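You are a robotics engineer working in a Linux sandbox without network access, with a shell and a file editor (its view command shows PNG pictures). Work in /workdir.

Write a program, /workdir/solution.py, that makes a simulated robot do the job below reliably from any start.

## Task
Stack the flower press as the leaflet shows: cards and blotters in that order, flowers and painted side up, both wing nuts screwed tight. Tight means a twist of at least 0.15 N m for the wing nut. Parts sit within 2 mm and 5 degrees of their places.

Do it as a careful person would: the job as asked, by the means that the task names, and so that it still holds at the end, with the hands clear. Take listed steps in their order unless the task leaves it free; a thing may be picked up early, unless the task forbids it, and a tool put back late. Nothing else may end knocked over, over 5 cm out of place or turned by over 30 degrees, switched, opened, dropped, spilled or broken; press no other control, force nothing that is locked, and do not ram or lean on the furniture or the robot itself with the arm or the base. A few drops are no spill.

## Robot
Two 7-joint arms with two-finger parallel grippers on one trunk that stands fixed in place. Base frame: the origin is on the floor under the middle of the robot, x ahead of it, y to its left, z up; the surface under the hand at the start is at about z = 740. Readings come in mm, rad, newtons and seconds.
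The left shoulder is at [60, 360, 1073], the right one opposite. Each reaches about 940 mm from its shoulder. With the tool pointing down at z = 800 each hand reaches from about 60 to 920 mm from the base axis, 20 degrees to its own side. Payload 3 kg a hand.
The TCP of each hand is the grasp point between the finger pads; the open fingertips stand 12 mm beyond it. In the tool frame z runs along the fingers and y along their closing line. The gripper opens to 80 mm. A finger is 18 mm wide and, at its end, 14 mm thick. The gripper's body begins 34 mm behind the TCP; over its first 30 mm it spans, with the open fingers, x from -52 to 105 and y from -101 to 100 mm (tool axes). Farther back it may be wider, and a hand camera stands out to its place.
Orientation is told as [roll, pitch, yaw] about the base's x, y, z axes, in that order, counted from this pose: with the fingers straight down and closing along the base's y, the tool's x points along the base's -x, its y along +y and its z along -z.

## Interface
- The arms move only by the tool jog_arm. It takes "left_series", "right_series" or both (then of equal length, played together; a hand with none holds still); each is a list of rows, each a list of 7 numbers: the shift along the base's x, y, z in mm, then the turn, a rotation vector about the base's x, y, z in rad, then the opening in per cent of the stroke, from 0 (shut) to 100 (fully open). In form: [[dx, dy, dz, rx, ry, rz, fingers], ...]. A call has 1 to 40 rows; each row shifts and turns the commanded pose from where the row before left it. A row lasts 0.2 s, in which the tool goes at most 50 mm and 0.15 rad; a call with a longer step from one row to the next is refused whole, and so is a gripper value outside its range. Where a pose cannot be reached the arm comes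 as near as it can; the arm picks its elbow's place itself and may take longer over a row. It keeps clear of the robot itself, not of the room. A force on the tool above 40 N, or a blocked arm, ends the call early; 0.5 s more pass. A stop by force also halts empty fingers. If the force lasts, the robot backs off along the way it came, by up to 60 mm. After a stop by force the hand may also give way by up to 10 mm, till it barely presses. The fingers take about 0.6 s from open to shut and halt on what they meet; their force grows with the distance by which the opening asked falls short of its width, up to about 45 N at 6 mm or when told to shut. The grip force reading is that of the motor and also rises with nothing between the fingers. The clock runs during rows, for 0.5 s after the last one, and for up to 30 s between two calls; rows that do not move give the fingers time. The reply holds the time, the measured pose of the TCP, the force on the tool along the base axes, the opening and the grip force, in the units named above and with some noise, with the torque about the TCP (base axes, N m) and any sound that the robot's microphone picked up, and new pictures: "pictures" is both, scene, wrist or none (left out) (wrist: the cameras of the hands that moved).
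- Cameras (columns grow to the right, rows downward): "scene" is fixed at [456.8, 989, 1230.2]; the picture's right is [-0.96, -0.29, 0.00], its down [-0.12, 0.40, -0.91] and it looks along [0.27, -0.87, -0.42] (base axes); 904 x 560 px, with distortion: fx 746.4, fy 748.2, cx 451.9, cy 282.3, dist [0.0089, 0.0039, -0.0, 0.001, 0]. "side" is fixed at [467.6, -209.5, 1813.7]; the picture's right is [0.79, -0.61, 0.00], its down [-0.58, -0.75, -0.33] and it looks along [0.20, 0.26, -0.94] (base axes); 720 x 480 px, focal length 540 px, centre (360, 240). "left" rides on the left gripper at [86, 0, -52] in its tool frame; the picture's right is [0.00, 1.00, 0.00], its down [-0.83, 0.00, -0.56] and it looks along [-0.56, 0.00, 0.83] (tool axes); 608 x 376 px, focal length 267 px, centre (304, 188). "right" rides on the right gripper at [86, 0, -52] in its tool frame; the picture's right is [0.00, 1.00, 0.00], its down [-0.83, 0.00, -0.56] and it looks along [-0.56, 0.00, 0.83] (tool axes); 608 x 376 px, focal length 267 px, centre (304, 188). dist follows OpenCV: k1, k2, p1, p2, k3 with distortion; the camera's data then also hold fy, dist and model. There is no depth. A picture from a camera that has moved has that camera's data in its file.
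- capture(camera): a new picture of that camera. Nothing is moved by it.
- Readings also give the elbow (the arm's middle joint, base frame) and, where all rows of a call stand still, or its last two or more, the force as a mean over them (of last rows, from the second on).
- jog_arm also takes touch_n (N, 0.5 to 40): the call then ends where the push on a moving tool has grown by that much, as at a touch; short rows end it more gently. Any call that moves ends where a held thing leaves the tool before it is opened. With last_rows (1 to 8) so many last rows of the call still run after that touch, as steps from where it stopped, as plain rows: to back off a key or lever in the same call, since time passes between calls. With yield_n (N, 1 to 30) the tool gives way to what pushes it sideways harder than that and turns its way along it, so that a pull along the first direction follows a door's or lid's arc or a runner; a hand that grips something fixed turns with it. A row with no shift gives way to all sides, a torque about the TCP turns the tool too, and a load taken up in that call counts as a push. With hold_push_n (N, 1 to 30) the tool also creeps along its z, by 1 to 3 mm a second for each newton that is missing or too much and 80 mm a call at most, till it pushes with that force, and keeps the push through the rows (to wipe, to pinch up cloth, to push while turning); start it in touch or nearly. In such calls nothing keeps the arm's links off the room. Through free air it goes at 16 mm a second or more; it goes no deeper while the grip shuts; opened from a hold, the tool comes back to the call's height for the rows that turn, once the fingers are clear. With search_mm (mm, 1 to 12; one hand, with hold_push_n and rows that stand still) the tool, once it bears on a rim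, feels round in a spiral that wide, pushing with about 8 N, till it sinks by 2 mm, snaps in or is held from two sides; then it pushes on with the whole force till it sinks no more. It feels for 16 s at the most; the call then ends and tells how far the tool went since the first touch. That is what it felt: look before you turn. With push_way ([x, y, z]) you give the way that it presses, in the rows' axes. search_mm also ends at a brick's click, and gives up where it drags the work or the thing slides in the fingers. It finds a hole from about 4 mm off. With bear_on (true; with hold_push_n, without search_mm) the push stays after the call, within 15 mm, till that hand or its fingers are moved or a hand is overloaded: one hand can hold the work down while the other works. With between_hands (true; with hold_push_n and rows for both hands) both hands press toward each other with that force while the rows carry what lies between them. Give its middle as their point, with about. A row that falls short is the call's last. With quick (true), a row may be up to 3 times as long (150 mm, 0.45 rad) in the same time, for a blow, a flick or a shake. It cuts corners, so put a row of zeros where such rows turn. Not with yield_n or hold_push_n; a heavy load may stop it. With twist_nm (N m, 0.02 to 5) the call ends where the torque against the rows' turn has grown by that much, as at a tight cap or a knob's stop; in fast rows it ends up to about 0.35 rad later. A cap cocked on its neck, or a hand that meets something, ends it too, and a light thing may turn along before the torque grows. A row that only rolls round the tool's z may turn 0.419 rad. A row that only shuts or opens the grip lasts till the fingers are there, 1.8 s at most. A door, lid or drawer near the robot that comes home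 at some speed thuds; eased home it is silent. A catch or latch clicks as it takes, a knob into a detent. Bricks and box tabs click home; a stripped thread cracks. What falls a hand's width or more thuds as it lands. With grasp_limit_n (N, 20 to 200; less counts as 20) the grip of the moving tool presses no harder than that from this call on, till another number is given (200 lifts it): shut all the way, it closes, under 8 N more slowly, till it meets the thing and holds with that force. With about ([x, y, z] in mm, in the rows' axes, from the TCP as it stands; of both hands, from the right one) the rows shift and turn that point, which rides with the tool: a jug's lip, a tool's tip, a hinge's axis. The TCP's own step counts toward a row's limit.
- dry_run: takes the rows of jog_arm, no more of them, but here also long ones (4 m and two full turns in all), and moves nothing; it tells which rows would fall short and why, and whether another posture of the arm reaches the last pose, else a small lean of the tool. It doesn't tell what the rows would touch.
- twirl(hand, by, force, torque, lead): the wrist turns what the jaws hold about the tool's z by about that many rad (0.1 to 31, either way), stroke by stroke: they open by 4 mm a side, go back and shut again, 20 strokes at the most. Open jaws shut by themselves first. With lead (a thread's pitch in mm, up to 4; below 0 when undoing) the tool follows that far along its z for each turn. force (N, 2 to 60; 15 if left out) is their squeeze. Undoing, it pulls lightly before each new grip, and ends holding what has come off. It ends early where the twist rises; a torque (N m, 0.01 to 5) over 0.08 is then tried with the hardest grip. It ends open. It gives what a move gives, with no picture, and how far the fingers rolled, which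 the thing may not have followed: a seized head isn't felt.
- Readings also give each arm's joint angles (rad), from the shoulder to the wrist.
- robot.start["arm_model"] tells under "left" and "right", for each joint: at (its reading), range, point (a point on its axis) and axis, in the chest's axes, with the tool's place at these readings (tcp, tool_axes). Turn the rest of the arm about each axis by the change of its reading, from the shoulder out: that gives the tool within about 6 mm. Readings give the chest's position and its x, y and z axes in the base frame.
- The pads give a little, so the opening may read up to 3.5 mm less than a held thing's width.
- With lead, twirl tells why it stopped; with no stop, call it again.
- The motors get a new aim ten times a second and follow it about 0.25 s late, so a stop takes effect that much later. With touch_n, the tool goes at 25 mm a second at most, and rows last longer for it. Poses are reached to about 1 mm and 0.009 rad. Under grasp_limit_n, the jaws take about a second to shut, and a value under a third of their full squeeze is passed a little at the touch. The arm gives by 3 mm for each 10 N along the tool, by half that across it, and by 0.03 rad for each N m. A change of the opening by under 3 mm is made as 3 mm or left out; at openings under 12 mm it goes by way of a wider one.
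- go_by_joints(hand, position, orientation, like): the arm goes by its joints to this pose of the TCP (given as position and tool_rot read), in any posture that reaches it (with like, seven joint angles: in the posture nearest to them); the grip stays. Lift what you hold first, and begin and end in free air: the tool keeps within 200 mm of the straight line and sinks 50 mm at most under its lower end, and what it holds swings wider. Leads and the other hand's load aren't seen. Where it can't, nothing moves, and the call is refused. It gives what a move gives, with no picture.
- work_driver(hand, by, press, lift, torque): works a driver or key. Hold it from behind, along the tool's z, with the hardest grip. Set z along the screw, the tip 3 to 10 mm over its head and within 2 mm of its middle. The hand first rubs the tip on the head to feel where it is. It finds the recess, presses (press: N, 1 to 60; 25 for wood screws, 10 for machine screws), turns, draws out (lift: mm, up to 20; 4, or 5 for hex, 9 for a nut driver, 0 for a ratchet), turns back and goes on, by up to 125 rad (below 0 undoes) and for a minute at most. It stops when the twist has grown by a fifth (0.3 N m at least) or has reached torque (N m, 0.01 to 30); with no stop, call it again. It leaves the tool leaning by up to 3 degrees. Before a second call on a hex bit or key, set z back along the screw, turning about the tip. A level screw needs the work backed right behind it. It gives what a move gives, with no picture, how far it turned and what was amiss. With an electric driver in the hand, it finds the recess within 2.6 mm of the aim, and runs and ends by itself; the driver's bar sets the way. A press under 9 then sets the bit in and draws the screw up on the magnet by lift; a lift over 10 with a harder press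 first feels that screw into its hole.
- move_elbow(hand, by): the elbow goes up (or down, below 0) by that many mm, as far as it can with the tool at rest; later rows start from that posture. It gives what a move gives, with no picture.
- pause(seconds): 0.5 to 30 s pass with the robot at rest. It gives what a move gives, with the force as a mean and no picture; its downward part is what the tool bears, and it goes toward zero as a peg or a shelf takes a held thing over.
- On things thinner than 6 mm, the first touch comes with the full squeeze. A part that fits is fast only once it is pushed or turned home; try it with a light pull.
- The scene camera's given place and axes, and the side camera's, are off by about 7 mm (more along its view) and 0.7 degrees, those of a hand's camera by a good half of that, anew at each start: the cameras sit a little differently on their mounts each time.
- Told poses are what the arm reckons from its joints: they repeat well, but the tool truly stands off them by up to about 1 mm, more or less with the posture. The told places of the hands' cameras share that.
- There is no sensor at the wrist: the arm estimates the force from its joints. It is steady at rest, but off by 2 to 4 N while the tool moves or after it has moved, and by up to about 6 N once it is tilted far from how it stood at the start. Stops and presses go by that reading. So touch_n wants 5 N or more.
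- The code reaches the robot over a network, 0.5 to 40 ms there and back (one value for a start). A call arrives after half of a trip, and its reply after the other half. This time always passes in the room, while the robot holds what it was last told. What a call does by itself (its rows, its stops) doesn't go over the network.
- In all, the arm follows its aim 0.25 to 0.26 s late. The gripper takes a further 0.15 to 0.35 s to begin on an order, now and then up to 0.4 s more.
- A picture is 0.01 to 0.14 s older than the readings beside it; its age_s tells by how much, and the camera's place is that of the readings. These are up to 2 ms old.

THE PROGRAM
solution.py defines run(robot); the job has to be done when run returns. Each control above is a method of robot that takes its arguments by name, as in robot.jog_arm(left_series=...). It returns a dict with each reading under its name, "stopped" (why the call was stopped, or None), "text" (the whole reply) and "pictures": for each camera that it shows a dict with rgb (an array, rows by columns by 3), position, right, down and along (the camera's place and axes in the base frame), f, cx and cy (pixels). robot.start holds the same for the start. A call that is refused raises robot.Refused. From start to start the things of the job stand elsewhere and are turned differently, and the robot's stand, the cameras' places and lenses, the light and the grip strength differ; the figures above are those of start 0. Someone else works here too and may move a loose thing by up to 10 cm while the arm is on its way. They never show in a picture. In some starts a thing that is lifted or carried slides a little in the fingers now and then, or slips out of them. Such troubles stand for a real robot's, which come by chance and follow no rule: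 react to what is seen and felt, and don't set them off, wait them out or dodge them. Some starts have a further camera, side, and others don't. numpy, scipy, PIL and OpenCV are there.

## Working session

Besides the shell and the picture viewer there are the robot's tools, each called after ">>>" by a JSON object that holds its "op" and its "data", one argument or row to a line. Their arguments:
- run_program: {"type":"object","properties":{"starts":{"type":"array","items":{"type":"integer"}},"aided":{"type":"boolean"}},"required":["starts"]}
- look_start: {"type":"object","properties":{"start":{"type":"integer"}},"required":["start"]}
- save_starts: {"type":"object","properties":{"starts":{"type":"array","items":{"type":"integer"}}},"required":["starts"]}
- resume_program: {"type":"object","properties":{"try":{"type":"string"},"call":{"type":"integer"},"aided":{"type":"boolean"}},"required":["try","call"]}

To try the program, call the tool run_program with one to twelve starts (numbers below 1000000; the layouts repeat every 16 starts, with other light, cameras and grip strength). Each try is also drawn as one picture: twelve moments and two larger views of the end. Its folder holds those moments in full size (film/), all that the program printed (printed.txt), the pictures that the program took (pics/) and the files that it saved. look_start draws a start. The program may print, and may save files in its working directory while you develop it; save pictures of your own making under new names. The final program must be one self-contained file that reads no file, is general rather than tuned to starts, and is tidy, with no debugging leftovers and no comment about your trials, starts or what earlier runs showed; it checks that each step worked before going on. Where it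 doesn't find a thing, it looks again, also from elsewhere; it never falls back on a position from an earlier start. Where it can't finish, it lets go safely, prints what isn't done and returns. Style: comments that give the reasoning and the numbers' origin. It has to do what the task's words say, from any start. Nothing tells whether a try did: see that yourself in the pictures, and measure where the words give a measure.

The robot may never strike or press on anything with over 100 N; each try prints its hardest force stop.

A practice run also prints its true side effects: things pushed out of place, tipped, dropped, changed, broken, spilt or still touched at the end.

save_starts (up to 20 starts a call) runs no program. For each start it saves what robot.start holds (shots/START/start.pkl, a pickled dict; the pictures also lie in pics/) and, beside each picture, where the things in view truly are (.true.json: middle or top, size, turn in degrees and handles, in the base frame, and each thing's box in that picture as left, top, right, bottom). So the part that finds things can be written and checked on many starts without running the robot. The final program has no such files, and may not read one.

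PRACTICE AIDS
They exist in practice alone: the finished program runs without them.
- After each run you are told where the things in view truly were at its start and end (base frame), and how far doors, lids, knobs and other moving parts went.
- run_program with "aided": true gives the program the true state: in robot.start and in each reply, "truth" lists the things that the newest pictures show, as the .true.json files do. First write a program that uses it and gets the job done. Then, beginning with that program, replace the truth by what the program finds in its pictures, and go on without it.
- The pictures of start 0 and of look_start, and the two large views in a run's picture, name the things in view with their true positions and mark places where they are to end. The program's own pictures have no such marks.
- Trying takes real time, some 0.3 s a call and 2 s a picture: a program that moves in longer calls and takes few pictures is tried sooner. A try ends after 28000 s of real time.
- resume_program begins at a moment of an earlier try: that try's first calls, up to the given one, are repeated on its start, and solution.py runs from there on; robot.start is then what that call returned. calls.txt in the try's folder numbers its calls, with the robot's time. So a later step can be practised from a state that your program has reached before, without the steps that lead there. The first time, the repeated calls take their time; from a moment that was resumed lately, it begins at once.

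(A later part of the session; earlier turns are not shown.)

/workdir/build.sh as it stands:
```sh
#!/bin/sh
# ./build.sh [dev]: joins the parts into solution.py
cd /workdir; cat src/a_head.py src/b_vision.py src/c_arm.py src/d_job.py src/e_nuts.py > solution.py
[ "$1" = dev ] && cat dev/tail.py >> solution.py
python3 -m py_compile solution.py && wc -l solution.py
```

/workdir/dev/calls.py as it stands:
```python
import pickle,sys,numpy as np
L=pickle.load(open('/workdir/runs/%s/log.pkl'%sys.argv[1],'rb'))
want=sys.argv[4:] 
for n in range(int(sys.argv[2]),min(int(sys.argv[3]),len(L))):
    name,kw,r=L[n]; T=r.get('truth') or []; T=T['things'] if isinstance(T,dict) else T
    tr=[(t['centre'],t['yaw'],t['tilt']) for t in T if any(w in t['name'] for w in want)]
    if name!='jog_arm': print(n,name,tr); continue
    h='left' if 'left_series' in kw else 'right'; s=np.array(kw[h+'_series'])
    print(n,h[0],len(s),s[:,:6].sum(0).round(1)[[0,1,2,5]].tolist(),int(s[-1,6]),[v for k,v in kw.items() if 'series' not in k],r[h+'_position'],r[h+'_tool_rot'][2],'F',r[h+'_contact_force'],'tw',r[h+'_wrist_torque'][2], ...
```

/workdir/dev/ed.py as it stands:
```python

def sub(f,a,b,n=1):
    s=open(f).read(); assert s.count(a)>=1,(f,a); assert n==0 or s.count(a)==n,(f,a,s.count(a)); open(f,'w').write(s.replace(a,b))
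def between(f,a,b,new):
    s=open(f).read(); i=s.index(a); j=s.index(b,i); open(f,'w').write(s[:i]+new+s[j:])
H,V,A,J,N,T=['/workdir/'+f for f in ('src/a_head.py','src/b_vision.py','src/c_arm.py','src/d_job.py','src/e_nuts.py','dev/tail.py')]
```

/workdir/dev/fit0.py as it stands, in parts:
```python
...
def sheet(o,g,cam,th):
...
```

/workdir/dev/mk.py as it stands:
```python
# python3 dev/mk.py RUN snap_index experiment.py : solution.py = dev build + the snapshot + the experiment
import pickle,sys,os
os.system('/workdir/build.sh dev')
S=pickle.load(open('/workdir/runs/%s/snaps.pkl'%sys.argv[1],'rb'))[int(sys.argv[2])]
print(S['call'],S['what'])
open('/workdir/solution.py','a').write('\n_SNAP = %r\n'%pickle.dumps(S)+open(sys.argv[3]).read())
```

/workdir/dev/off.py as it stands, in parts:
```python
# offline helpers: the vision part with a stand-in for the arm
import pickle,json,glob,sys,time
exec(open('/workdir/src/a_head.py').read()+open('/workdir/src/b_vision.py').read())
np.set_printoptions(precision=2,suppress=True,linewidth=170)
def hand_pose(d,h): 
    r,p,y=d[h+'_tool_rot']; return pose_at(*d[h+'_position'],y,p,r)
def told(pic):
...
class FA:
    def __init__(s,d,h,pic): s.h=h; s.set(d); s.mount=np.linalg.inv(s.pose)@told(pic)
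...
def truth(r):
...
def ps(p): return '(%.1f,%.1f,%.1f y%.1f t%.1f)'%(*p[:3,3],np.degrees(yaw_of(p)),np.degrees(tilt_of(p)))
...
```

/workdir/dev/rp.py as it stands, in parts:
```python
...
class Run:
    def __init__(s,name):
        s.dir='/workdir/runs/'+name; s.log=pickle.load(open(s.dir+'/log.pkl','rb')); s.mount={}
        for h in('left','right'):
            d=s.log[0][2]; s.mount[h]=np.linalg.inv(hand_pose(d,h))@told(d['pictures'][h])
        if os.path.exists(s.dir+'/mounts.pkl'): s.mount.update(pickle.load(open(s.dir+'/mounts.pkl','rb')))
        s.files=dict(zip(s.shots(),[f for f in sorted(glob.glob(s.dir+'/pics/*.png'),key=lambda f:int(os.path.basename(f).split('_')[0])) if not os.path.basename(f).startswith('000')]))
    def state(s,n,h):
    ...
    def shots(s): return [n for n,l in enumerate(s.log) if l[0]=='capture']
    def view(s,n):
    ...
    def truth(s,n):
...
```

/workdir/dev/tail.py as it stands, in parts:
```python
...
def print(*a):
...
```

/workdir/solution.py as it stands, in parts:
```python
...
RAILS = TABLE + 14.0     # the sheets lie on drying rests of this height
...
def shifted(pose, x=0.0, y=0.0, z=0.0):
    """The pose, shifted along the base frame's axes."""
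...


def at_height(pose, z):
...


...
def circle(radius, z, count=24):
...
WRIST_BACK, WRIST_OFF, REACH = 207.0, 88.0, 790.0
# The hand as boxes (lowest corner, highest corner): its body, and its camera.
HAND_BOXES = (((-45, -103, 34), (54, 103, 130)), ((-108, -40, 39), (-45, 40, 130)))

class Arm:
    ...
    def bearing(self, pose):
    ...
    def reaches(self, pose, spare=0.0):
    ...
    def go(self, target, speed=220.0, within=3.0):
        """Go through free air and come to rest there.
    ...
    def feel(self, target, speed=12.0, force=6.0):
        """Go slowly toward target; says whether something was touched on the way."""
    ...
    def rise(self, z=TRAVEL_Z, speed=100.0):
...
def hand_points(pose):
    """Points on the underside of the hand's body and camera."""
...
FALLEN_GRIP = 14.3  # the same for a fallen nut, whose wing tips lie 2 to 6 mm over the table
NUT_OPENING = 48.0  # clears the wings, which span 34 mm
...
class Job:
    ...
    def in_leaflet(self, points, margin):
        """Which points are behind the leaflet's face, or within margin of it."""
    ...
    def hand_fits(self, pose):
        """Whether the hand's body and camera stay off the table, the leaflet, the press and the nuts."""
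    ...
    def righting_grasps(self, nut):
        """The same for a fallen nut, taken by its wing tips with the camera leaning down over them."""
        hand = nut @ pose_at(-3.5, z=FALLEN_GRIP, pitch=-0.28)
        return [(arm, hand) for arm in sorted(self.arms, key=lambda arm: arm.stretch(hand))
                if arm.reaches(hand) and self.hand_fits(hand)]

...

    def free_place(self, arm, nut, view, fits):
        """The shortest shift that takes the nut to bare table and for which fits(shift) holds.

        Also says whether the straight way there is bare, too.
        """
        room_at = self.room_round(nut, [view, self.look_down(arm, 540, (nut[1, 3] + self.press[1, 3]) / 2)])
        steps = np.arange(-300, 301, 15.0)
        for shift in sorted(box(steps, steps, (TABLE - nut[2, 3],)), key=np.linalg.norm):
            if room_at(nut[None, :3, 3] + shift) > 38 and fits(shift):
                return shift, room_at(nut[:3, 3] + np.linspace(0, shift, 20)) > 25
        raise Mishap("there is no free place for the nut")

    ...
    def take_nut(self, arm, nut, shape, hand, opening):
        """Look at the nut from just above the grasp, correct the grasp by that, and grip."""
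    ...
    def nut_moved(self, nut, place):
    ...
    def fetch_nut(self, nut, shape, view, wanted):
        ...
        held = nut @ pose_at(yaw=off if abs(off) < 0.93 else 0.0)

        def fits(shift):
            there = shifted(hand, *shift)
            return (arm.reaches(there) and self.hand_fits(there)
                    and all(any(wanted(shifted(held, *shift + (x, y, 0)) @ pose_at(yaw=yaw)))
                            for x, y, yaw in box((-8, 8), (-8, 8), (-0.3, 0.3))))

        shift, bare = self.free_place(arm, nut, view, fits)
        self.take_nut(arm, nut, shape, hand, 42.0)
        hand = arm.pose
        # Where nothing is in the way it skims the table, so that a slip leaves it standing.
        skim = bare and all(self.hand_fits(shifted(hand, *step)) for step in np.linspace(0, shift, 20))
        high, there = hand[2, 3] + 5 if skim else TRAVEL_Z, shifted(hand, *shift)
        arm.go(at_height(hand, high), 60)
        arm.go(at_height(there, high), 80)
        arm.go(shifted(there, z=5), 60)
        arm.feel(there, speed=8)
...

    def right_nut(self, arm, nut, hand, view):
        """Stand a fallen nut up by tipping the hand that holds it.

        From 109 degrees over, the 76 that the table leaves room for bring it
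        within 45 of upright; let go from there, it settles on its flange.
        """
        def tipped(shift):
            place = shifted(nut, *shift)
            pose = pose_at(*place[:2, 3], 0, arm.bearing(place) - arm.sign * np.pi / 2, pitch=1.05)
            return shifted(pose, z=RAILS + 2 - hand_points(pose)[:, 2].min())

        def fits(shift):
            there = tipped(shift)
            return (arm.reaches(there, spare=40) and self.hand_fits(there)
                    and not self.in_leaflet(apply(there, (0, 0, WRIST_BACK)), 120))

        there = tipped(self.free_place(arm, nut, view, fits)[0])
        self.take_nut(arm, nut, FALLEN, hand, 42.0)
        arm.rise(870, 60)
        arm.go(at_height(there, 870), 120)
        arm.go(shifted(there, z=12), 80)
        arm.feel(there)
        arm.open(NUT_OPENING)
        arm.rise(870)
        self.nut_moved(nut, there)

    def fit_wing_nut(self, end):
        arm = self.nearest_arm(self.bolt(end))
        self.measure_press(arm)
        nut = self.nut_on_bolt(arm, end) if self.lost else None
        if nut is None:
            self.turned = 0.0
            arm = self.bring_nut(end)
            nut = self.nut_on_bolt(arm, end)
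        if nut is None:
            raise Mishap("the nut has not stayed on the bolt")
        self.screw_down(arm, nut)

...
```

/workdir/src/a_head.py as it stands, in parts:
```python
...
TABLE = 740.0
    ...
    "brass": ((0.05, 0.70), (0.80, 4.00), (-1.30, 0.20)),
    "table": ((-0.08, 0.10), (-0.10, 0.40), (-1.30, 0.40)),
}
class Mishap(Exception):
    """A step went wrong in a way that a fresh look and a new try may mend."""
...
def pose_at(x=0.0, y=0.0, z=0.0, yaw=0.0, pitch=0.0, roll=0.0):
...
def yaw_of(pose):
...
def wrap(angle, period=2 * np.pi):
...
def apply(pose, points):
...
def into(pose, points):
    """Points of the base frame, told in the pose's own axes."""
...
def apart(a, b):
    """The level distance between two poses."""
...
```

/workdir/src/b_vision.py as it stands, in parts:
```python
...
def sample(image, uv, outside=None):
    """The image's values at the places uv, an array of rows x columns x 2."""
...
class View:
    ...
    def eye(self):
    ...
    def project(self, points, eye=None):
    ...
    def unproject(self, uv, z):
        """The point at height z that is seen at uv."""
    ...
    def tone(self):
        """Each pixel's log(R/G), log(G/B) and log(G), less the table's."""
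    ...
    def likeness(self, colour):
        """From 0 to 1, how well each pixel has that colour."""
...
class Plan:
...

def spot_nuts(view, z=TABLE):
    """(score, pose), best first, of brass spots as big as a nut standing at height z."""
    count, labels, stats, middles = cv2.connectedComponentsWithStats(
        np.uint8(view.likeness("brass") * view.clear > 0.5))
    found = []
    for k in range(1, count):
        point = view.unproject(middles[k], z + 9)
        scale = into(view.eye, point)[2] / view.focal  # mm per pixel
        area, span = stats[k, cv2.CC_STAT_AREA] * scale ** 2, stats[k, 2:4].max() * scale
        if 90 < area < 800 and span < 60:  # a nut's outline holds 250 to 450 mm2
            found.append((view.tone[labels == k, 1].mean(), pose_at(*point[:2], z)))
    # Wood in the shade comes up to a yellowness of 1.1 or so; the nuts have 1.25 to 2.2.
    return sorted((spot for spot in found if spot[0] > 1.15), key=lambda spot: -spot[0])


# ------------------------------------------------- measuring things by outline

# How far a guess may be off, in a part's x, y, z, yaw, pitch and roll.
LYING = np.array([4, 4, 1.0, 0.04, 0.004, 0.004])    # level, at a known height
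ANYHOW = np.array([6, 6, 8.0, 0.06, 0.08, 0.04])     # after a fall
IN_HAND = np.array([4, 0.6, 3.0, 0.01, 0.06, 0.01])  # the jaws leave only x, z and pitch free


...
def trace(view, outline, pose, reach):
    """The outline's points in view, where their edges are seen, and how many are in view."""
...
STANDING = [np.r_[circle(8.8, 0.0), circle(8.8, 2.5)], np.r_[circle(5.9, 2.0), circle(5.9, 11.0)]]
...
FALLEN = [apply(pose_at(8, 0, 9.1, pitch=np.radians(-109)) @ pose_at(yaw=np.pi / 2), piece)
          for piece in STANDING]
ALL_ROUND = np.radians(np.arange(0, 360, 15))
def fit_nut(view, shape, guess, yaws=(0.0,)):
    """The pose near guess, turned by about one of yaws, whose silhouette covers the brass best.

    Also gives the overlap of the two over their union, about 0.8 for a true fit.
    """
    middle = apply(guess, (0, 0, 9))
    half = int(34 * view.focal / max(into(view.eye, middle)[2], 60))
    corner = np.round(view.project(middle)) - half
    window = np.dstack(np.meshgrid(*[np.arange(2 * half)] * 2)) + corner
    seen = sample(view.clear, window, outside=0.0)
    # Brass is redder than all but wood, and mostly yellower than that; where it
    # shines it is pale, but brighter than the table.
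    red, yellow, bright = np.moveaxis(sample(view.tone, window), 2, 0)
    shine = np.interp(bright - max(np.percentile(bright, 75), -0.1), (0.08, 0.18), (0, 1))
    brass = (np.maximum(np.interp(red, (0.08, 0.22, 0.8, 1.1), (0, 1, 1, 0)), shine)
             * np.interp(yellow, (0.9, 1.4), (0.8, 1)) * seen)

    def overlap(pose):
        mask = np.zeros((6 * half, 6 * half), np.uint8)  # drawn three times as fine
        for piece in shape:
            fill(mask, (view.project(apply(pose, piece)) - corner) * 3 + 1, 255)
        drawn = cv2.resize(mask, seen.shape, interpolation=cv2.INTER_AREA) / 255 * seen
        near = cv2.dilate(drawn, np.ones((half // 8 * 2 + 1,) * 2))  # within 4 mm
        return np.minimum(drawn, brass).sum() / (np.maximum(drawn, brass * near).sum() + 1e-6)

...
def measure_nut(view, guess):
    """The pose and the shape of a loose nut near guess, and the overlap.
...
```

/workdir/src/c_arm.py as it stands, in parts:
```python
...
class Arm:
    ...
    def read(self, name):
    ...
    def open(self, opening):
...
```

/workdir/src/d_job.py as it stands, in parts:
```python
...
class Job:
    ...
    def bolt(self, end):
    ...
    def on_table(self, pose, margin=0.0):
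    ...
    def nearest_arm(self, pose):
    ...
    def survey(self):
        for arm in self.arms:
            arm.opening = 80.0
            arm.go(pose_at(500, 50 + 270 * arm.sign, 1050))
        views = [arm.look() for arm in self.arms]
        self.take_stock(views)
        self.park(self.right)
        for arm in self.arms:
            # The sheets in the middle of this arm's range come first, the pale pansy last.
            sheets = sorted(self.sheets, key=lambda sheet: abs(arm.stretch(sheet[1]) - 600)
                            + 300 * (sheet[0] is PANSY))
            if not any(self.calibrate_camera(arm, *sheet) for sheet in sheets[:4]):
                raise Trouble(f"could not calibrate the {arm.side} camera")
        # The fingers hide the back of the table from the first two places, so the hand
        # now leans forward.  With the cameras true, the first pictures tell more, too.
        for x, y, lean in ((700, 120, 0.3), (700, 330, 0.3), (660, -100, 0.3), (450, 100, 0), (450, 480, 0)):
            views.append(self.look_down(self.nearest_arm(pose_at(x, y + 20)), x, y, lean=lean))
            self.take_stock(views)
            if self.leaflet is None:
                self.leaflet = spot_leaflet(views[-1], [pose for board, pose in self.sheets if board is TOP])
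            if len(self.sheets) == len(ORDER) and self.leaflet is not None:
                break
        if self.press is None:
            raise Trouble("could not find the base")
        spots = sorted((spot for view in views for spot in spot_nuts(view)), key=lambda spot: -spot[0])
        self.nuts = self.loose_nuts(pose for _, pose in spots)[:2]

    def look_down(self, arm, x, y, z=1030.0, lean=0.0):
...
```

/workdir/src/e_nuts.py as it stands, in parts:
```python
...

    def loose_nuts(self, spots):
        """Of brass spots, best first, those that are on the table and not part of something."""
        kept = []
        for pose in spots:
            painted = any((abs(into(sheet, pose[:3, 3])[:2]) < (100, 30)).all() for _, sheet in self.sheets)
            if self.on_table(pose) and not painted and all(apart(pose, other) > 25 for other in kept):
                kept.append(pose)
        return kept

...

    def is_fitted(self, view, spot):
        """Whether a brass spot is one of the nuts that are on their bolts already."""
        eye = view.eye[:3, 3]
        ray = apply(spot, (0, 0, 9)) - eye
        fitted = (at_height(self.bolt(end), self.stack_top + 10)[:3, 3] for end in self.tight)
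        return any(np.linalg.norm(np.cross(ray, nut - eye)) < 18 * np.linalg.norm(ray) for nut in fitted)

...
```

>>> {"op": "resume_program", "data": {
  "try": "027_start25",
  "call": 531,
  "aided": true
}}

```text
start 25: the program ran to its end; ended at 1392 s after 364 calls; force stops 0; side effects: none; picture: runs/030_start25/film.png
truly, at the start (base frame, mm): press base middle [644.0, 153.0, 768.0], turned 20.0 degrees; press card middle [529.0, 371.0, 756.0], turned -96.0 degrees; pansy blotter middle [699.0, -153.0, 755.0], turned -86.0 degrees; press card middle [615.0, 365.0, 756.0], turned -95.0 degrees; fern blotter middle [527.0, -160.0, 755.0], turned -86.0 degrees; press card middle [700.0, 358.0, 756.0], turned -94.0 degrees; daisy blotter middle [613.0, -156.0, 755.0], turned -88.0 degrees; press card middle [786.0, 352.0, 756.0], turned -93.0 degrees; top board middle [785.0, -149.0, 759.0], turned -87.0 degrees; wing nut middle [791.0, 120.0, 750.0], turned 180.0 degrees; wing nut middle [654.0, -18.0, 750.0], turned -128.0 degrees; drying rest middle [656.0, -155.0, 747.0], turned -87.0 degrees; drying rest middle [657.0, 362.0, 747.0], turned -94.0 degrees
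truly, at the end (base frame, mm): press base middle [625.0, 143.0, 768.0], turned 19.0 degrees; press card middle [626.0, 143.0, 754.0], turned 20.0 degrees; pansy blotter middle [626.0, 143.0, 757.0], turned -160.0 degrees; press card middle [626.0, 143.0, 761.0], turned 20.0 degrees; fern blotter middle [625.0, 143.0, 764.0], turned -161.0 degrees; press card middle [625.0, 143.0, 767.0], turned 19.0 degrees; daisy blotter middle [625.0, 143.0, 771.0], turned -160.0 degrees; press card middle [626.0, 143.0, 774.0], turned 20.0 degrees; top board middle [625.0, 144.0, 781.0], turned -160.0 degrees; wing nut middle [703.0, 170.0, 802.0], turned 74.0 degrees; wing nut middle [617.0, 258.0, 746.0], turned -36.0 degrees; drying rest middle [655.0, -154.0, 747.0], turned -87.0 degrees; drying rest middle [659.0, 361.0, 747.0], turned -94.0 degrees
FETCHED 21 [([599.0, 49.0, 746.0], -133.0, 109)]
RIGHTED 41 [([593.0, 23.0, 746.0], -1.0, 115)] [598.  50.]
RIGHTED 62 [([604.0, -18.0, 746.0], 58.0, 109)] [623. -36.]
RIGHTED 90 [([620.0, -35.0, 750.0], -151.0, 0)] [621. -33.]
THROWN 108 [([608.0, 14.0, 750.0], -106.0, 0)] [ -59. -116.]
THROWN 127 [([717.0, 103.0, 750.0], -101.0, 0)] [ 74. -69.]
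FETCHED 147 [([687.0, 72.0, 750.0], -101.0, 0)]
THROWN 165 [([597.0, 284.0, 746.0], 6.0, 115)] [ 21. 142.]
RIGHTED 185 [([622.0, 332.0, 746.0], -21.0, 109)] [628. 358.]
FETCHED 205 [([700.0, 364.0, 746.0], -18.0, 109)]
RIGHTED 222 [([692.0, 337.0, 746.0], 152.0, 115)] [700. 363.]
FETCHED 242 [([694.0, 366.0, 746.0], 152.0, 115)]
RIGHTED 262 [([695.0, 363.0, 750.0], 1.0, 0)] [694. 367.]
THROWN 280 [([617.0, 258.0, 746.0], -36.0, 115)] [ 31. 111.]
MISHAP 292 no loose wing nut is to be seen [([617.0, 258.0, 746.0], -36.0, 115)]
MISHAP 306 no loose wing nut is to be seen [([617.0, 258.0, 746.0], -36.0, 115)]
MISHAP 320 no loose wing nut is to be seen [([617.0, 258.0, 746.0], -36.0, 115)]
MISHAP 334 no loose wing nut is to be seen [([617.0, 258.0, 746.0], -36.0, 115)]
MISHAP 348 no loose wing nut is to be seen [([617.0, 258.0, 746.0], -36.0, 115)]
MISHAP 362 no loose wing nut is to be seen [([617.0, 258.0, 746.0], -36.0, 115)]
END t=1392 calls=365
```

```bash
cd /workdir && sed -n '/THROWN 280/,/MISHAP 292/p' runs/030_start25/trace.txt | cut -c1-200; python3 dev/calls.py 030_start25 281 293 | cut -c1-150; cat > /tmp/e.py <<'EOF'
exec(open('/workdir/dev/ed.py').read())
sub('/workdir/dev/rp.py',"""            d=s.log[0][2]; s.mount[h]=np.linalg.inv(hand_pose(d,h))@told(d['pictures'][h])
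""","""            d=s.log[0][2]
            if h in d['pictures']: s.mount[h]=np.linalg.inv(hand_pose(d,h))@told(d['pictures'][h])
""")
EOF
python3 /tmp/e.py; cd dev; cat > v1.py <<'EOF'
from rp import *
r=Run('030_start25')
ns=[n for n in r.shots() if 281<=n<=292 and r.log[n][1]['camera']!='scene']
ims=[]
for n in ns[:2]:
    v=r.view(n); print(n,r.files[n],[(round(float(s),2),ps(p)) for s,p in spot_nuts(v)])
    ims.append(np.hstack([v.raw,np.dstack([v.likeness('brass')*255]*3).astype('u1')]))
cv2.imwrite('/tmp/o.png',np.vstack(ims)[...,::-1])
EOF
python3 v1.py
```

```text
THROWN 280 [([617.0, 258.0, 746.0], -36.0, 115)] [ 31. 111.]
[289 t1284] measure_nut (622.1,262.1,740.0 y143.6 t0.0) up q0.54
MISHAP 292 no loose wing nut is to be seen [([617.0, 258.0, 746.0], -36.0, 115)]
281 l 3 [0.0, 0.0, 0.0, 0.0] 80 [] [642.7, 262.0, 849.9] -1.107 F [-1.3, 0.2, 1.7] tw -0.08 w 64.4  
282 l 16 [-53.0, -24.0, 95.1, 1.0] 100 [] [589.8, 238.2, 944.9] -0.005 F [-0.4, 0.2, -1.7] tw -0.13 w 79.9  
283 capture []
284 l 3 [42.9, 23.8, 0.1, 0.0] 100 [] [632.7, 262.0, 944.8] 0.002 F [-0.6, -0.5, -1.5] tw -0.16 w 79.9  
285 capture []
286 l 7 [7.3, -212.0, 85.2, -0.0] 100 [] [639.9, 49.8, 1029.9] -0.002 F [0.2, 0.6, -1.0] tw -0.13 w 79.9  
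287 capture []
288 l 7 [0.1, 250.2, 0.1, 0.0] 100 [] [640.3, 300.2, 1030.1] -0.002 F [-0.2, 0.1, -2.3] tw -0.18 w 79.9  
289 capture []
290 l 13 [-210.3, 179.8, -50.1, -1.6] 100 [] [430.6, 479.7, 979.6] -1.57 F [0.7, 0.2, -0.9] tw 0.05 w 79.9  
291 r 13 [210.1, 279.7, 50.0, -1.6] 100 [] [639.7, -200.3, 1030.5] 0.0 F [-0.6, -0.5, 1.0] tw -0.14 w 79.9  
292 capture []
283 /workdir/runs/030_start25/pics/867_left.png [(2.02, '(754.2,151.7,740.0 y0.0 t0.0)')]
285 /workdir/runs/030_start25/pics/869_left.png [(1.98, '(743.4,144.9,740.0 y0.0 t0.0)')]
```

View /tmp/o.png

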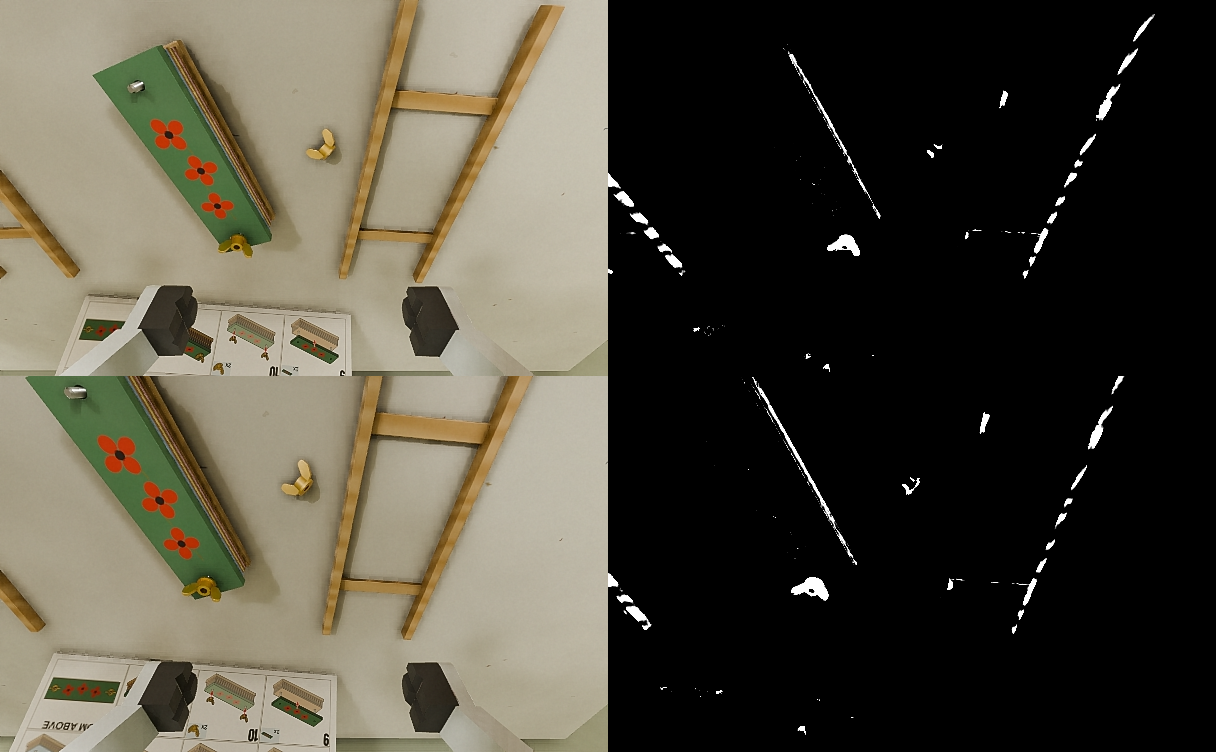

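```bash
cd /workdir/dev; cat > v1.py <<'EOF'
from rp import *
r=Run('030_start25')
for n in (283,285,287,289):
    v=r.view(n); c=v.project(np.array([617,258,746.])).round().astype(int)
    t=v.tone[c[1]-22:c[1]+22,c[0]-22:c[0]+22].reshape(-1,3); m=(t[:,1]>0.25)&(t[:,0]>0.04)
    print(n,m.sum(),[np.percentile(t[m][:,k],[5,25,50,75,90,95]).round(2).tolist() for k in range(3)])
    a,qa=fit_nut(v,STANDING,pose_at(617,258,740),ALL_ROUND[:12]); b,qb=fit_nut(v,FALLEN,pose_at(617,258,740),ALL_ROUND); print('  ',ps(a),round(qa,2),ps(b),round(qb,2))
# arm model
S=pickle.load(open('/workdir/shots/25/start.pkl','rb')); M=S['arm_model']['left']
print({k:(v if k!='joints' else None) for k,v in M.items()} if isinstance(M,dict) else M)
for n in (36,37,38,39):
    d=r.log[n][2]; print(n,d.get('left_position'),d.get('left_tool_rot'),d.get('left_joint angles'),d.get('left_elbow'))
EOF
python3 v1.py; cat jv.py | head -30
```

```text
283 520 [[0.09, 0.12, 0.14, 0.16, 0.2, 0.22], [0.27, 0.33, 0.42, 0.55, 0.86, 1.07], [-0.76, -0.43, -0.16, -0.1, -0.05, -0.03]]
   (621.1,261.8,740.0 y153.9 t0.0) 0.38 (618.5,259.4,740.0 y47.9 t0.0) 0.45
285 614 [[0.07, 0.12, 0.14, 0.19, 0.23, 0.25], [0.26, 0.32, 0.43, 0.63, 0.93, 1.11], [-0.89, -0.64, -0.28, -0.11, -0.05, -0.04]]
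   (622.3,262.5,740.0 y152.0 t0.0) 0.46 (619.2,260.2,740.0 y47.9 t0.0) 0.48
287 312 [[0.11, 0.12, 0.13, 0.17, 0.22, 0.25], [0.26, 0.31, 0.35, 0.49, 1.01, 1.55], [-0.65, -0.4, -0.16, -0.05, -0.03, -0.01]]
   (622.4,263.8,740.0 y70.1 t0.0) 0.34 (618.8,256.4,740.0 y54.8 t0.0) 0.37
289 363 [[0.07, 0.12, 0.14, 0.21, 0.27, 0.29], [0.26, 0.31, 0.4, 0.81, 1.28, 1.59], [-0.91, -0.73, -0.5, -0.15, -0.09, -0.07]]
   (622.3,262.3,740.0 y-35.6 t0.0) 0.54 (618.7,260.4,740.0 y52.6 t0.0) 0.52
{'at': [0.2515, -0.08203, 0.08622, 2.21604, 0.00838, 1.00688, 0.33214], 'range': [[-2.86234, 2.86234], [-1.72788, 1.72788], [-2.86234, 2.86234], [0.10472, 3.03687], [-2.86234, 2.86234], [-0.57596, 3.12414], [-3.64774, 2.07694]], 'point': [[60.0, 360.0, 0.0], [60.0, 360.0, 0.0], [34.9, 366.4, 314.9], [112.5, 339.2, 321.7], [460.7, 218.1, 186.3], [460.7, 218.1, 186.3], [543.9, 189.3, 79.3]], 'axis': [[0.0, 0.0, -1.0], [0.2488, 0.9686, 0.0], [0.0793, -0.0204, -0.9966], [0.3309, 0.9436, 0.007], [-0.7989, 0.2762, 0.5343], [0.3267, 0.9451, 0.0], [-0.0002, 0.0001, 1.0]], 'slides': [False, False, False, False, False, False, False], 'tcp': [544.0, 189.3, -20.7], 'tool_axes': [[-1.0, 0.0007, -0.0002], [0.0007, 1.0, -0.0001], [0.0002, -0.0001, -1.0]]}
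36 [602.9, 45.7, 868.8] [0.0, -0.284, 2.44] [0.342, 0.651, 0.232, 1.635, -0.201, 1.161, -3.187] [294.0, 255.8, 1276.0]
37 [599.6, 49.0, 871.3] [0.002, 1.053, -2.089] [1.096, 0.733, -0.382, 1.737, -0.824, 1.199, -0.813] [210.0, 134.9, 1256.8]
38 [597.7, 51.0, 796.9] [0.0, 1.045, -2.096] [1.065, 0.876, -0.353, 1.689, -0.822, 1.127, -0.74] [226.8, 118.0, 1216.0]
39 [598.3, 49.5, 786.0] [0.0, 1.054, -2.098] [1.063, 0.909, -0.351, 1.665, -0.82, 1.131, -0.731] [229.1, 113.8, 1206.0]
# views from a run's pictures alone (told mount)
from off import *
def jview(run,name,width=80.):
    h=name.split('_')[1]; st=int(run.split('start')[1])
    d=pickle.load(open(f'/workdir/shots/{st}/start.pkl','rb')); a=FA(d,h,d['pictures'][h])
    pic=json.load(open(f'/workdir/runs/{run}/pics/{name}.json')); pic['rgb']=cv2.imread(f'/workdir/runs/{run}/pics/{name}.png')[...,::-1]
    a.pose=told(pic)@np.linalg.inv(a.mount); a.width=width; v=View(a,pic); v.raw=pic['rgb']; return v
```

```bash
cd /workdir && cp src/b_vision.py /tmp/b_old.py && cat > /tmp/e.py <<'EOF'
exec(open('/workdir/dev/ed.py').read())
sub(H,'''    "table": (''','''    "glare": ((0.08, 0.70), (0.20, 4.00), (-1.30, 0.50)),  # brass, also where it mirrors a lamp
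    "table": (''')
between(V,"def spot_nuts(","# ------------------------------------------------- measuring",'''def spot_nuts(view, z=TABLE):
    """(score, pose), best first, of brass spots as big as a nut at height z.

    Wood in the shade comes up to a yellowness of 1.1 or so; the nuts have 1.25
    to 2.2.  In a lamp's glare they are as pale as wood, save for a few pixels.
    """
    found = []
    for colour, least in (("brass", 1.15), ("glare", 0.0)):
        count, labels, stats, middles = cv2.connectedComponentsWithStats(
            np.uint8(view.likeness(colour) * view.clear > 0.5))
        for k in range(1, count):
            point = view.unproject(middles[k], z + 9)
            scale = into(view.eye, point)[2] / view.focal  # mm per pixel
            area, span = stats[k, cv2.CC_STAT_AREA] * scale ** 2, stats[k, 2:4].max() * scale
            if 90 < area < 800 and span < 60:  # a nut's outline holds 250 to 450 mm2
                yellow = view.tone[labels == k, 1]
                if yellow.mean() > least and yellow.max() > 1.15:
                    found.append((yellow.mean(), pose_at(*point[:2], z)))
    return sorted(found, key=lambda spot: -spot[0])


''')
between(V,"    # Brass is redder than all but wood","    def overlap(pose):",'''    # Brass is redder than all but wood, and mostly yellower than that.  Where it
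    # shines it is paler, but unlike a shadow it is at least as bright as the table.
    red, yellow, bright = np.moveaxis(sample(view.tone, window), 2, 0)
    bright = bright - max(np.percentile(bright, 75), -0.1)
    brass = np.max([np.interp(red, (0.08, 0.22, 0.8, 1.1), (0, 1, 1, 0)),
                    np.interp(red, (0.07, 0.12, 0.2, 0.3), (0, 1, 1, 0)) * np.interp(bright, (-0.3, -0.15), (0, 1)),
                    np.interp(bright, (0.08, 0.18), (0, 1))], axis=0)
    brass *= np.interp(yellow, (0.9, 1.4), (0.8, 1)) * seen

''')
EOF
python3 /tmp/e.py; cd dev; cat > t_nut2.py <<'EOF'
from rp import *
import off
old={}; exec(open('/workdir/src/a_head.py').read()+open('/tmp/b_old.py').read(),old)
rows=[];fp=[];miss=[]
for d in sorted(sum([glob.glob('/workdir/runs/%s*/trace.txt'%a) for a in sys.argv[1:]],[])):
    name=d.split('/')[-2]
    try: r=Run(name)
    except Exception as e: print(name,e); continue
    ns=sorted({int(l.split()[0][1:]) for l in open(d) if 'measure_nut' in l and ',740.0' in l}|{n for n in r.shots() if r.log[n][1]['camera']!='scene' and r.state(n,r.log[n][1]['camera'])[r.log[n][1]['camera']+'_position'][2]>930 and n>30})
    for n in ns:
        if n not in r.files or r.log[n][1]['camera']=='scene' or not r.truth(n): continue
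        v=r.view(n); TT=[t for t in r.truth(n) if 'nut' in t['name']]; kept=[]
        for s,g in spot_nuts(v):
            if any(apart(g,k)<25 for k in kept): continue
            kept.append(g)
            T=[t for t in TT if np.linalg.norm(v.project(np.array(t['centre'],float))-v.project(apply(g,(0,0,9))))<14]
            if not T:
                if g[0,3]<880: fp.append((name,n,round(float(s),2),g[:2,3].round().tolist(),round(measure_nut(v,g)[2],2)))
                continue
            t=T[0]
            if t['centre'][2]>760: continue
            a,qa=fit_nut(v,STANDING,g,ALL_ROUND[:12]); b,qb=fit_nut(v,FALLEN,g,ALL_ROUND); o,qo=old['fit_nut'](v,STANDING,g,ALL_ROUND[:12])
            e=lambda p:(np.linalg.norm(p[:2,3]-t['centre'][:2]),abs(np.degrees(wrap(yaw_of(p)-np.radians(t['yaw']),np.pi))))
            rows.append((t['tilt']>50,qa,qb,qo,*e(a),*e(o),np.linalg.norm(v.eye[:3,3]-g[:3,3]),s))
            if (t['tilt']>50)!=(qb>qa+0.02) or max(qa,qb)<0.6: print('WRONG',name,n,t['tilt'],np.round(rows[-1],2))
R=np.array(rows,float); U=R[R[:,0]==0]; L=R[R[:,0]==1]
print('up',len(U),'q new',np.percentile(U[:,1],[0,10,50]),'old',np.percentile(U[:,3],[0,10,50]),'margin',np.percentile(U[:,1]-U[:,2],[0,5,50]))
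print('err new',np.percentile(U[:,4],[50,90,100]),np.percentile(U[:,5],[50,90,100]),'old',np.percentile(U[:,6],[50,90,100]),np.percentile(U[:,7],[50,90,100]))
if len(L): print('lying',len(L),np.percentile(L[:,2],[0,10,50]),'margin',np.percentile(L[:,2]-L[:,1],[0,10,50]))
print(len(fp),'false; over .55:',[f for f in fp if f[4]>0.55][:20])
EOF
timeout 570 python3 t_nut2.py 017 020 021 024 027 030 2>&1 | cut -c1-900 | tail -30
```

```text
WRONG 020_start12 33 0 [  0.     0.6    0.48   0.54   1.84   6.26   1.18  11.59 578.8    1.45]
WRONG 020_start12 48 0 [  0.     0.59   0.48   0.55   3.6    3.     2.52   7.69 601.87   1.49]
WRONG 030_start25 289 115 [  1.     0.59   0.51   0.54   5.9    6.44   6.53   0.45 349.42   1.25]
WRONG 030_start25 303 115 [  1.     0.59   0.51   0.54   5.72   9.58   6.3    1.7  348.93   1.2 ]
WRONG 030_start25 317 115 [  1.     0.59   0.52   0.54   6.07   2.55   6.64   3.99 350.35   1.25]
WRONG 030_start25 331 115 [  1.     0.58   0.51   0.51   5.26  45.45   6.59   0.79 348.94   1.25]
WRONG 030_start25 345 115 [  1.     0.59   0.51   0.55   5.61   8.86   6.7    4.37 348.67   1.25]
WRONG 030_start25 359 115 [  1.     0.59   0.51   0.54   5.5   38.28   6.57   2.04 349.46   1.2 ]
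up 240 q new [0.59 0.7  0.79] old [0.54 0.66 0.78] margin [-0.02  0.01  0.16]
err new [ 1.1   2.21 12.75] [1.12 3.06 6.85] old [ 1.03  2.17 12.35] [ 1.65  5.92 14.72]
lying 54 [0.51 0.55 0.69] margin [-0.08 -0.04  0.14]
127 false; over .55: [('017_start19', 37, 0.78, [766.0, -143.0], np.float64(0.58)), ('017_start19', 37, 0.66, [681.0, -154.0], np.float64(0.62)), ('017_start19', 37, 0.6, [693.0, -265.0], np.float64(0.63)), ('017_start19', 52, 0.68, [682.0, -153.0], np.float64(0.6)), ('017_start19', 52, 0.61, [694.0, -265.0], np.float64(0.61)), ('017_start19', 233, 0.68, [829.0, 374.0], np.float64(0.65)), ('017_start23', 33, 0.69, [638.0, -67.0], np.float64(0.6)), ('017_start23', 33, 0.51, [650.0, -186.0], np.float64(0.62)), ('017_start23', 48, 0.66, [639.0, -68.0], np.float64(0.58)), ('017_start23', 48, 0.55, [728.0, -177.0], np.float64(0.57)), ('017_start23', 48, 0.51, [651.0, -186.0], np.float64(0.6)), ('017_start4', 447, 2.0, [631.0, 254.0], np.float64(0.92)), ('020_start14', 35, 0.68, [651.0, -169.0], np.float64(0.56)), ('020_start14', 35, 0.46, [623.0, -276.0], np.float64(0.58)), ('020_start14', 21
```

```bash
cd /workdir/dev; cat > v1.py <<'EOF'
from rp import *
r=Run('030_start25'); ims=[]
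for n in (283,285,287,289):
    v=r.view(n); c=v.project(np.array([617,258,746.])).round().astype(int); h=24
    red,yellow,bright=np.moveaxis(v.tone[c[1]-h:c[1]+h,c[0]-h:c[0]+h],2,0); print(np.percentile(bright,75))
    bright = bright - max(np.percentile(bright, 75), -0.1)
    brass = np.max([np.interp(red, (0.08, 0.22, 0.8, 1.1), (0, 1, 1, 0)),
                    np.interp(red, (0.07, 0.12, 0.2, 0.3), (0, 1, 1, 0)) * np.interp(bright, (-0.3, -0.15), (0, 1)),
                    np.interp(bright, (0.08, 0.18), (0, 1))], axis=0)
    col=[v.raw[c[1]-h:c[1]+h,c[0]-h:c[0]+h]]+[np.dstack([np.clip(x,0,1)*255]*3).astype('u1') for x in (brass,red/0.3,yellow/1.2)]
    ims.append(np.vstack([cv2.resize(np.ascontiguousarray(x),(220,220),interpolation=cv2.INTER_NEAREST) for x in col]))
    for s,g in spot_nuts(v): 
        if apart(g,pose_at(617,258))<20: print(n,round(float(s),2),ps(g),[(ps(p),round(q,2)) for p,q in (fit_nut(v,STANDING,g,ALL_ROUND[:12]),fit_nut(v,FALLEN,g,ALL_ROUND))])
cv2.imwrite('/tmp/o.png',np.hstack(ims)[...,::-1])
EOF
python3 v1.py
```

```text
-0.13186371
283 0.5 (615.9,259.3,740.0 y0.0 t0.0) [('(617.7,262.5,740.0 y164.4 t0.0)', np.float64(0.47)), ('(617.7,258.9,740.0 y54.5 t0.0)', np.float64(0.7))]
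-0.14358962
285 0.5 (617.5,260.2,740.0 y0.0 t0.0) [('(619.6,263.0,740.0 y164.8 t0.0)', np.float64(0.52)), ('(619.1,259.2,740.0 y47.7 t0.0)', np.float64(0.68))]
-0.01043725
287 0.46 (619.0,255.5,740.0 y0.0 t0.0) [('(624.2,255.6,740.0 y97.6 t0.0)', np.float64(0.46)), ('(618.6,257.4,740.0 y54.5 t0.0)', np.float64(0.64))]
-0.16811013
289 1.25 (622.0,264.4,740.0 y0.0 t0.0) [('(621.0,262.3,740.0 y150.4 t0.0)', np.float64(0.59)), ('(624.5,261.8,740.0 y165.2 t0.0)', np.float64(0.51))]
289 0.59 (620.4,260.4,740.0 y0.0 t0.0) [('(622.0,261.0,740.0 y95.9 t0.0)', np.float64(0.59)), ('(619.1,259.9,740.0 y43.4 t0.0)', np.float64(0.66))]
```

View /tmp/o.png

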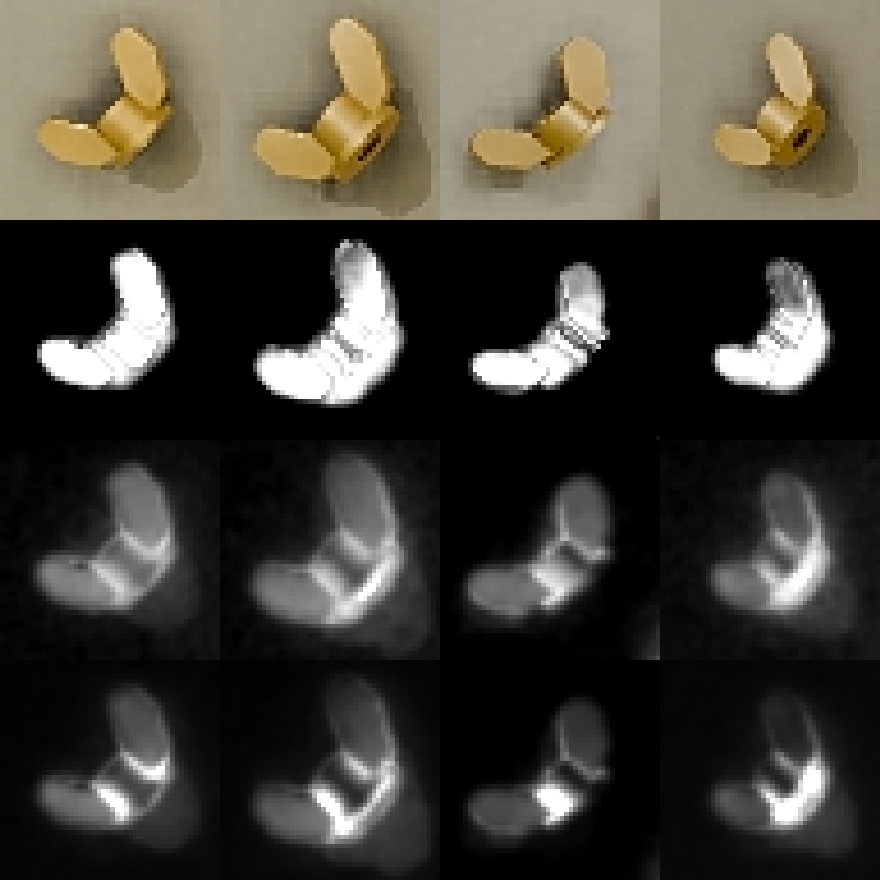

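```bash
cd /workdir && cat > /tmp/e.py <<'EOF'
exec(open('/workdir/dev/ed.py').read())
between(N,"    def loose_nuts(","    def is_fitted(",'''    def may_be_nut(self, spot):
        """Whether a brass-coloured spot is on the table, and not a flower on a sheet."""
        return self.on_table(spot) and not any(
            (abs(into(sheet, spot[:3, 3])[:2]) < (100, 30)).all() for _, sheet in self.sheets)

    def find_nut(self, end):
        """A loose nut's pose, its shape (STANDING or FALLEN), and a view of the table round it."""
        self.nuts.sort(key=lambda nut: apart(nut, self.bolt(end)))
        places = [(*nut[:2, 3], 945) for nut in self.nuts] + [(650, y, 1030) for y in (50, 300, -200)]
        for x, y, z in places:
            view = self.look_down(self.nearest_arm(pose_at(x, y)), min(x - 10, 760), y, z)
            found = []
            for floor in (TABLE, self.stack_top):  # a nut may have fallen on the top board
                for _, spot in spot_nuts(view, floor):
                    on_press = (abs(into(self.press, spot[:3, 3])[:2]) < (100, 28)).all()
                    if on_press == (floor > TABLE) and self.may_be_nut(spot) and not self.is_fitted(view, spot):
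                        found.append(measure_nut(view, spot))
            found = [fit for fit in found if fit[2] > 0.6]
            if found:
                nut, shape, _ = max(found, key=lambda fit: fit[2] - min(apart(fit[0], pose_at(x, y)), 60) / 400)
                return nut, shape, view
        raise Mishap("no loose wing nut is to be seen")

''')
sub(J,'''        spots = sorted((spot for view in views for spot in spot_nuts(view)), key=lambda spot: -spot[0])
        self.nuts = self.loose_nuts(pose for _, pose in spots)[:2]
''','''        for _, spot in sorted((spot for view in views for spot in spot_nuts(view)), key=lambda spot: -spot[0]):
            if len(self.nuts) < 2 and self.may_be_nut(spot) and all(apart(spot, nut) > 25 for nut in self.nuts):
                self.nuts.append(spot)
''')
sub('/workdir/dev/t_nut2.py',"if g[0,3]<880:","if g[0,3]<880 and not any('blotter' in t['name'] and abs(into(pose_at(*t['centre'],np.radians(t['yaw'])),g[:3,3])[:2]).__lt__((110,40)).all() for t in r.truth(n)):")
sub('/workdir/dev/t_nut2.py',"round(measure_nut(v,g)[2],2)","round(float(measure_nut(v,g)[2]),2)")
EOF
python3 /tmp/e.py; cd dev; timeout 570 python3 t_nut2.py 017 020 021 024 027 030 2>&1 | cut -c1-1500 | tail -1
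```

```text
70 false; over .55: [('017_start19', 37, 0.78, [766.0, -143.0], 0.58), ('017_start19', 233, 0.68, [829.0, 374.0], 0.65), ('017_start23', 48, 0.55, [728.0, -177.0], 0.57), ('017_start4', 447, 2.0, [631.0, 254.0], 0.92), ('020_start14', 218, 0.88, [793.0, -201.0], 0.65), ('020_start15', 31, 1.07, [757.0, -216.0], 0.61), ('020_start15', 38, 0.56, [673.0, -212.0], 0.57), ('020_start8', 37, 0.58, [732.0, -254.0], 0.59), ('020_start8', 395, 0.67, [771.0, -117.0], 0.64), ('020_start8', 395, 0.62, [820.0, 477.0], 0.68), ('021_start10', 37, 0.86, [757.0, -175.0], 0.57), ('021_start10', 37, 0.59, [673.0, -202.0], 0.57), ('021_start10', 37, 0.55, [782.0, -291.0], 0.61), ('021_start10', 51, 0.9, [756.0, -175.0], 0.57), ('021_start10', 51, 0.61, [783.0, -290.0], 0.58), ('021_start10', 66, 0.85, [755.0, -176.0], 0.57), ('021_start10', 66, 0.57, [784.0, -292.0], 0.59), ('021_start10', 461, 0.71, [848.0, 342.0], 0.72), ('021_start12', 423, 0.63, [791.0, 661.0], 0.7), ('021_start15', 31, 1.07, [758.0, -216.0], 0.61)]
```

```bash
cd /workdir && cat > /tmp/e.py <<'EOF'
exec(open('/workdir/dev/ed.py').read())
between(V,"def spot_nuts(","# ------------------------------------------------- measuring",'''def spot_nuts(view, z=TABLE):
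    """(score, pose), best first, of brass spots as big as a nut at height z.

    Wood in the shade comes up to a yellowness of 1.1 or so; the nuts have 1.25
    to 2.2.  In a lamp's glare they are as pale as wood, save for a few pixels;
    such a spot must be wholly in view, lest it be the end of a rail.
    """
    found, inner = [], cv2.erode(view.clear, np.ones((5, 5))) > 0
    for colour in ("brass", "glare"):
        count, labels, stats, middles = cv2.connectedComponentsWithStats(
            np.uint8(view.likeness(colour) * view.clear > 0.5))
        for k in range(1, count):
            point = view.unproject(middles[k], z + 9)
            scale = into(view.eye, point)[2] / view.focal  # mm per pixel
            area, span = stats[k, cv2.CC_STAT_AREA] * scale ** 2, stats[k, 2:4].max() * scale
            if 90 < area < 800 and span < 60:  # a nut's outline holds 250 to 450 mm2
                yellow = view.tone[labels == k, 1]
                if yellow.mean() > 1.15 or (colour == "glare" and yellow.max() > 1.15 and inner[labels == k].all()):
                    found.append((yellow.mean(), pose_at(*point[:2], z)))
    return sorted(found, key=lambda spot: -spot[0])


''')
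EOF
python3 /tmp/e.py; cd dev; timeout 570 python3 t_nut2.py 017 020 021 024 027 030 2>&1 | cut -c1-1500 | tail -1
cat > links.py <<'EOF'
from rp import *
S=pickle.load(open('/workdir/shots/25/start.pkl','rb'))
def fk(side,q):
    M=S['arm_model'][side]; T=np.eye(4); P=[]
    for k in range(7):
        p=np.array(M['point'][k]); a=np.array(M['axis'][k]); R=np.eye(4); R[:3,:3]=Rotation.from_rotvec(a/np.linalg.norm(a)*(q[k]-M['at'][k])).as_matrix(); R[:3,3]=p-R[:3,:3]@p
        P.append(apply(T,p)+(0,0,1073)); T=T@R
    return np.array(P),apply(T,M['tcp'])+(0,0,1073)
if __name__=='__main__':
    r=Run(sys.argv[1]); side=sys.argv[2]
    for n in map(int,sys.argv[3:]):
        d=r.state(n,side); P,t=fk(side,d[side+'_joint angles']); print(n,d[side+'_joint angles'],'tcp',t.round(),'elbow',P[3].round(),'j6',P[5].round(),'j7',P[6].round())
EOF
python3 links.py 030_start25 left 39
```

```text
47 false; over .55: [('017_start19', 37, 0.78, [766.0, -143.0], 0.58), ('017_start23', 48, 0.55, [728.0, -177.0], 0.57), ('017_start4', 447, 2.0, [631.0, 254.0], 0.92), ('020_start15', 38, 0.56, [673.0, -212.0], 0.57), ('021_start10', 37, 0.86, [757.0, -175.0], 0.57), ('021_start10', 37, 0.59, [673.0, -202.0], 0.57), ('021_start10', 37, 0.55, [782.0, -291.0], 0.61), ('021_start10', 51, 0.9, [756.0, -175.0], 0.57), ('021_start10', 51, 0.61, [783.0, -290.0], 0.58), ('021_start10', 66, 0.85, [755.0, -176.0], 0.57), ('021_start10', 66, 0.57, [784.0, -292.0], 0.59), ('024_start16', 37, 0.65, [762.0, -197.0], 0.57), ('024_start18', 37, 0.69, [721.0, -206.0], 0.57), ('024_start18', 37, 0.57, [638.0, -192.0], 0.57), ('024_start18', 52, 0.69, [721.0, -206.0], 0.56), ('024_start22', 31, 0.67, [723.0, -165.0], 0.62), ('024_start25', 31, 1.17, [749.0, 406.0], 0.57), ('024_start25', 37, 0.58, [746.0, -216.0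], 0.56), ('024_start25', 54, 0.64, [746.0, -213.0], 0.57), ('027_start16', 37, 0.47, [677.0, -209.0], 0.61)]
39 [1.063, 0.909, -0.351, 1.665, -0.82, 1.131, -0.731] tcp [598.  50. 786.] elbow [ 229.  114. 1206.] j6 [473. -49. 945.] j7 [555. -26. 836.]
```

```bash
cd /workdir && cat > /tmp/e.py <<'EOF'
exec(open('/workdir/dev/ed.py').read())
sub(A,'''# The hand as boxes (lowest corner, highest corner): its body, and its camera.
HAND_BOXES = (((-45, -103, 34), (54, 103, 130)), ((-108, -40, 39), (-45, 40, 130)))''',
'''# The hand as boxes (lowest corner, highest corner): its body, its camera and the wrist.
HAND_BOXES = (((-45, -103, 34), (54, 103, 130)), ((-108, -40, 39), (-45, 40, 130)),
              ((-65, -65, 130), (65, 65, 280)))''')
sub(N,"z=FALLEN_GRIP, pitch=-0.28)","z=FALLEN_GRIP, pitch=-0.33)")
sub(N,"def free_place(self, arm, nut, view, fits):\n        \"\"\"The shortest shift that takes the nut to bare table and for which fits(shift) holds.",
"def free_place(self, arm, nut, view, room, fits):\n        \"\"\"The shortest shift that gives the nut so much bare table round it and for which fits(shift) holds.")
sub(N,"+ shift) > 38 and","+ shift) > room and")
sub(N,"self.free_place(arm, nut, view, fits)\n","self.free_place(arm, nut, view, 38, fits)\n")
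between(N,"    def right_nut(","    def fit_wing_nut(",'''    def right_nut(self, arm, nut, hand, view):
        """Stand a fallen nut up by tipping the hand that holds it through 98 degrees.

        The hand's body then keeps the nut 4 cm over the table, so it has to
        fall that far on its flange.  The hand leans sideways to the arm,
        which lifts the wrist.
        """
        def tipped(shift):
            place = shifted(nut, *shift)
            pose = pose_at(*place[:2, 3], 0, arm.bearing(place) - arm.sign * np.pi / 2, pitch=1.38)
            return shifted(pose, z=RAILS + 3 - hand_points(pose)[:, 2].min())

        def fits(shift):
            there = tipped(shift)
            return (arm.reaches(there, spare=40) and all(self.hand_fits(shifted(there, x, y))
                                                         for x, y, _ in circle(15, 0, 4))
                    and not self.in_leaflet(apply(there, (0, 0, WRIST_BACK)), 120))

        there = tipped(self.free_place(arm, nut, view, 60, fits)[0])
        self.take_nut(arm, nut, FALLEN, hand, 42.0)
        arm.rise(890, 60)
        arm.go(at_height(there, 890), 120)
        arm.go(shifted(there, z=30), 80)
        arm.feel(there, speed=20)
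        arm.open(NUT_OPENING)
        arm.rise(890)
        self.nut_moved(nut, there)

''')
EOF
python3 /tmp/e.py; python3 dev/mk.py 027_start25 10 dev/x4.py; echo "_SEED='a'; _N=12" >> solution.py
```

```text
1695 solution.py
510 screw a wing nut on
```

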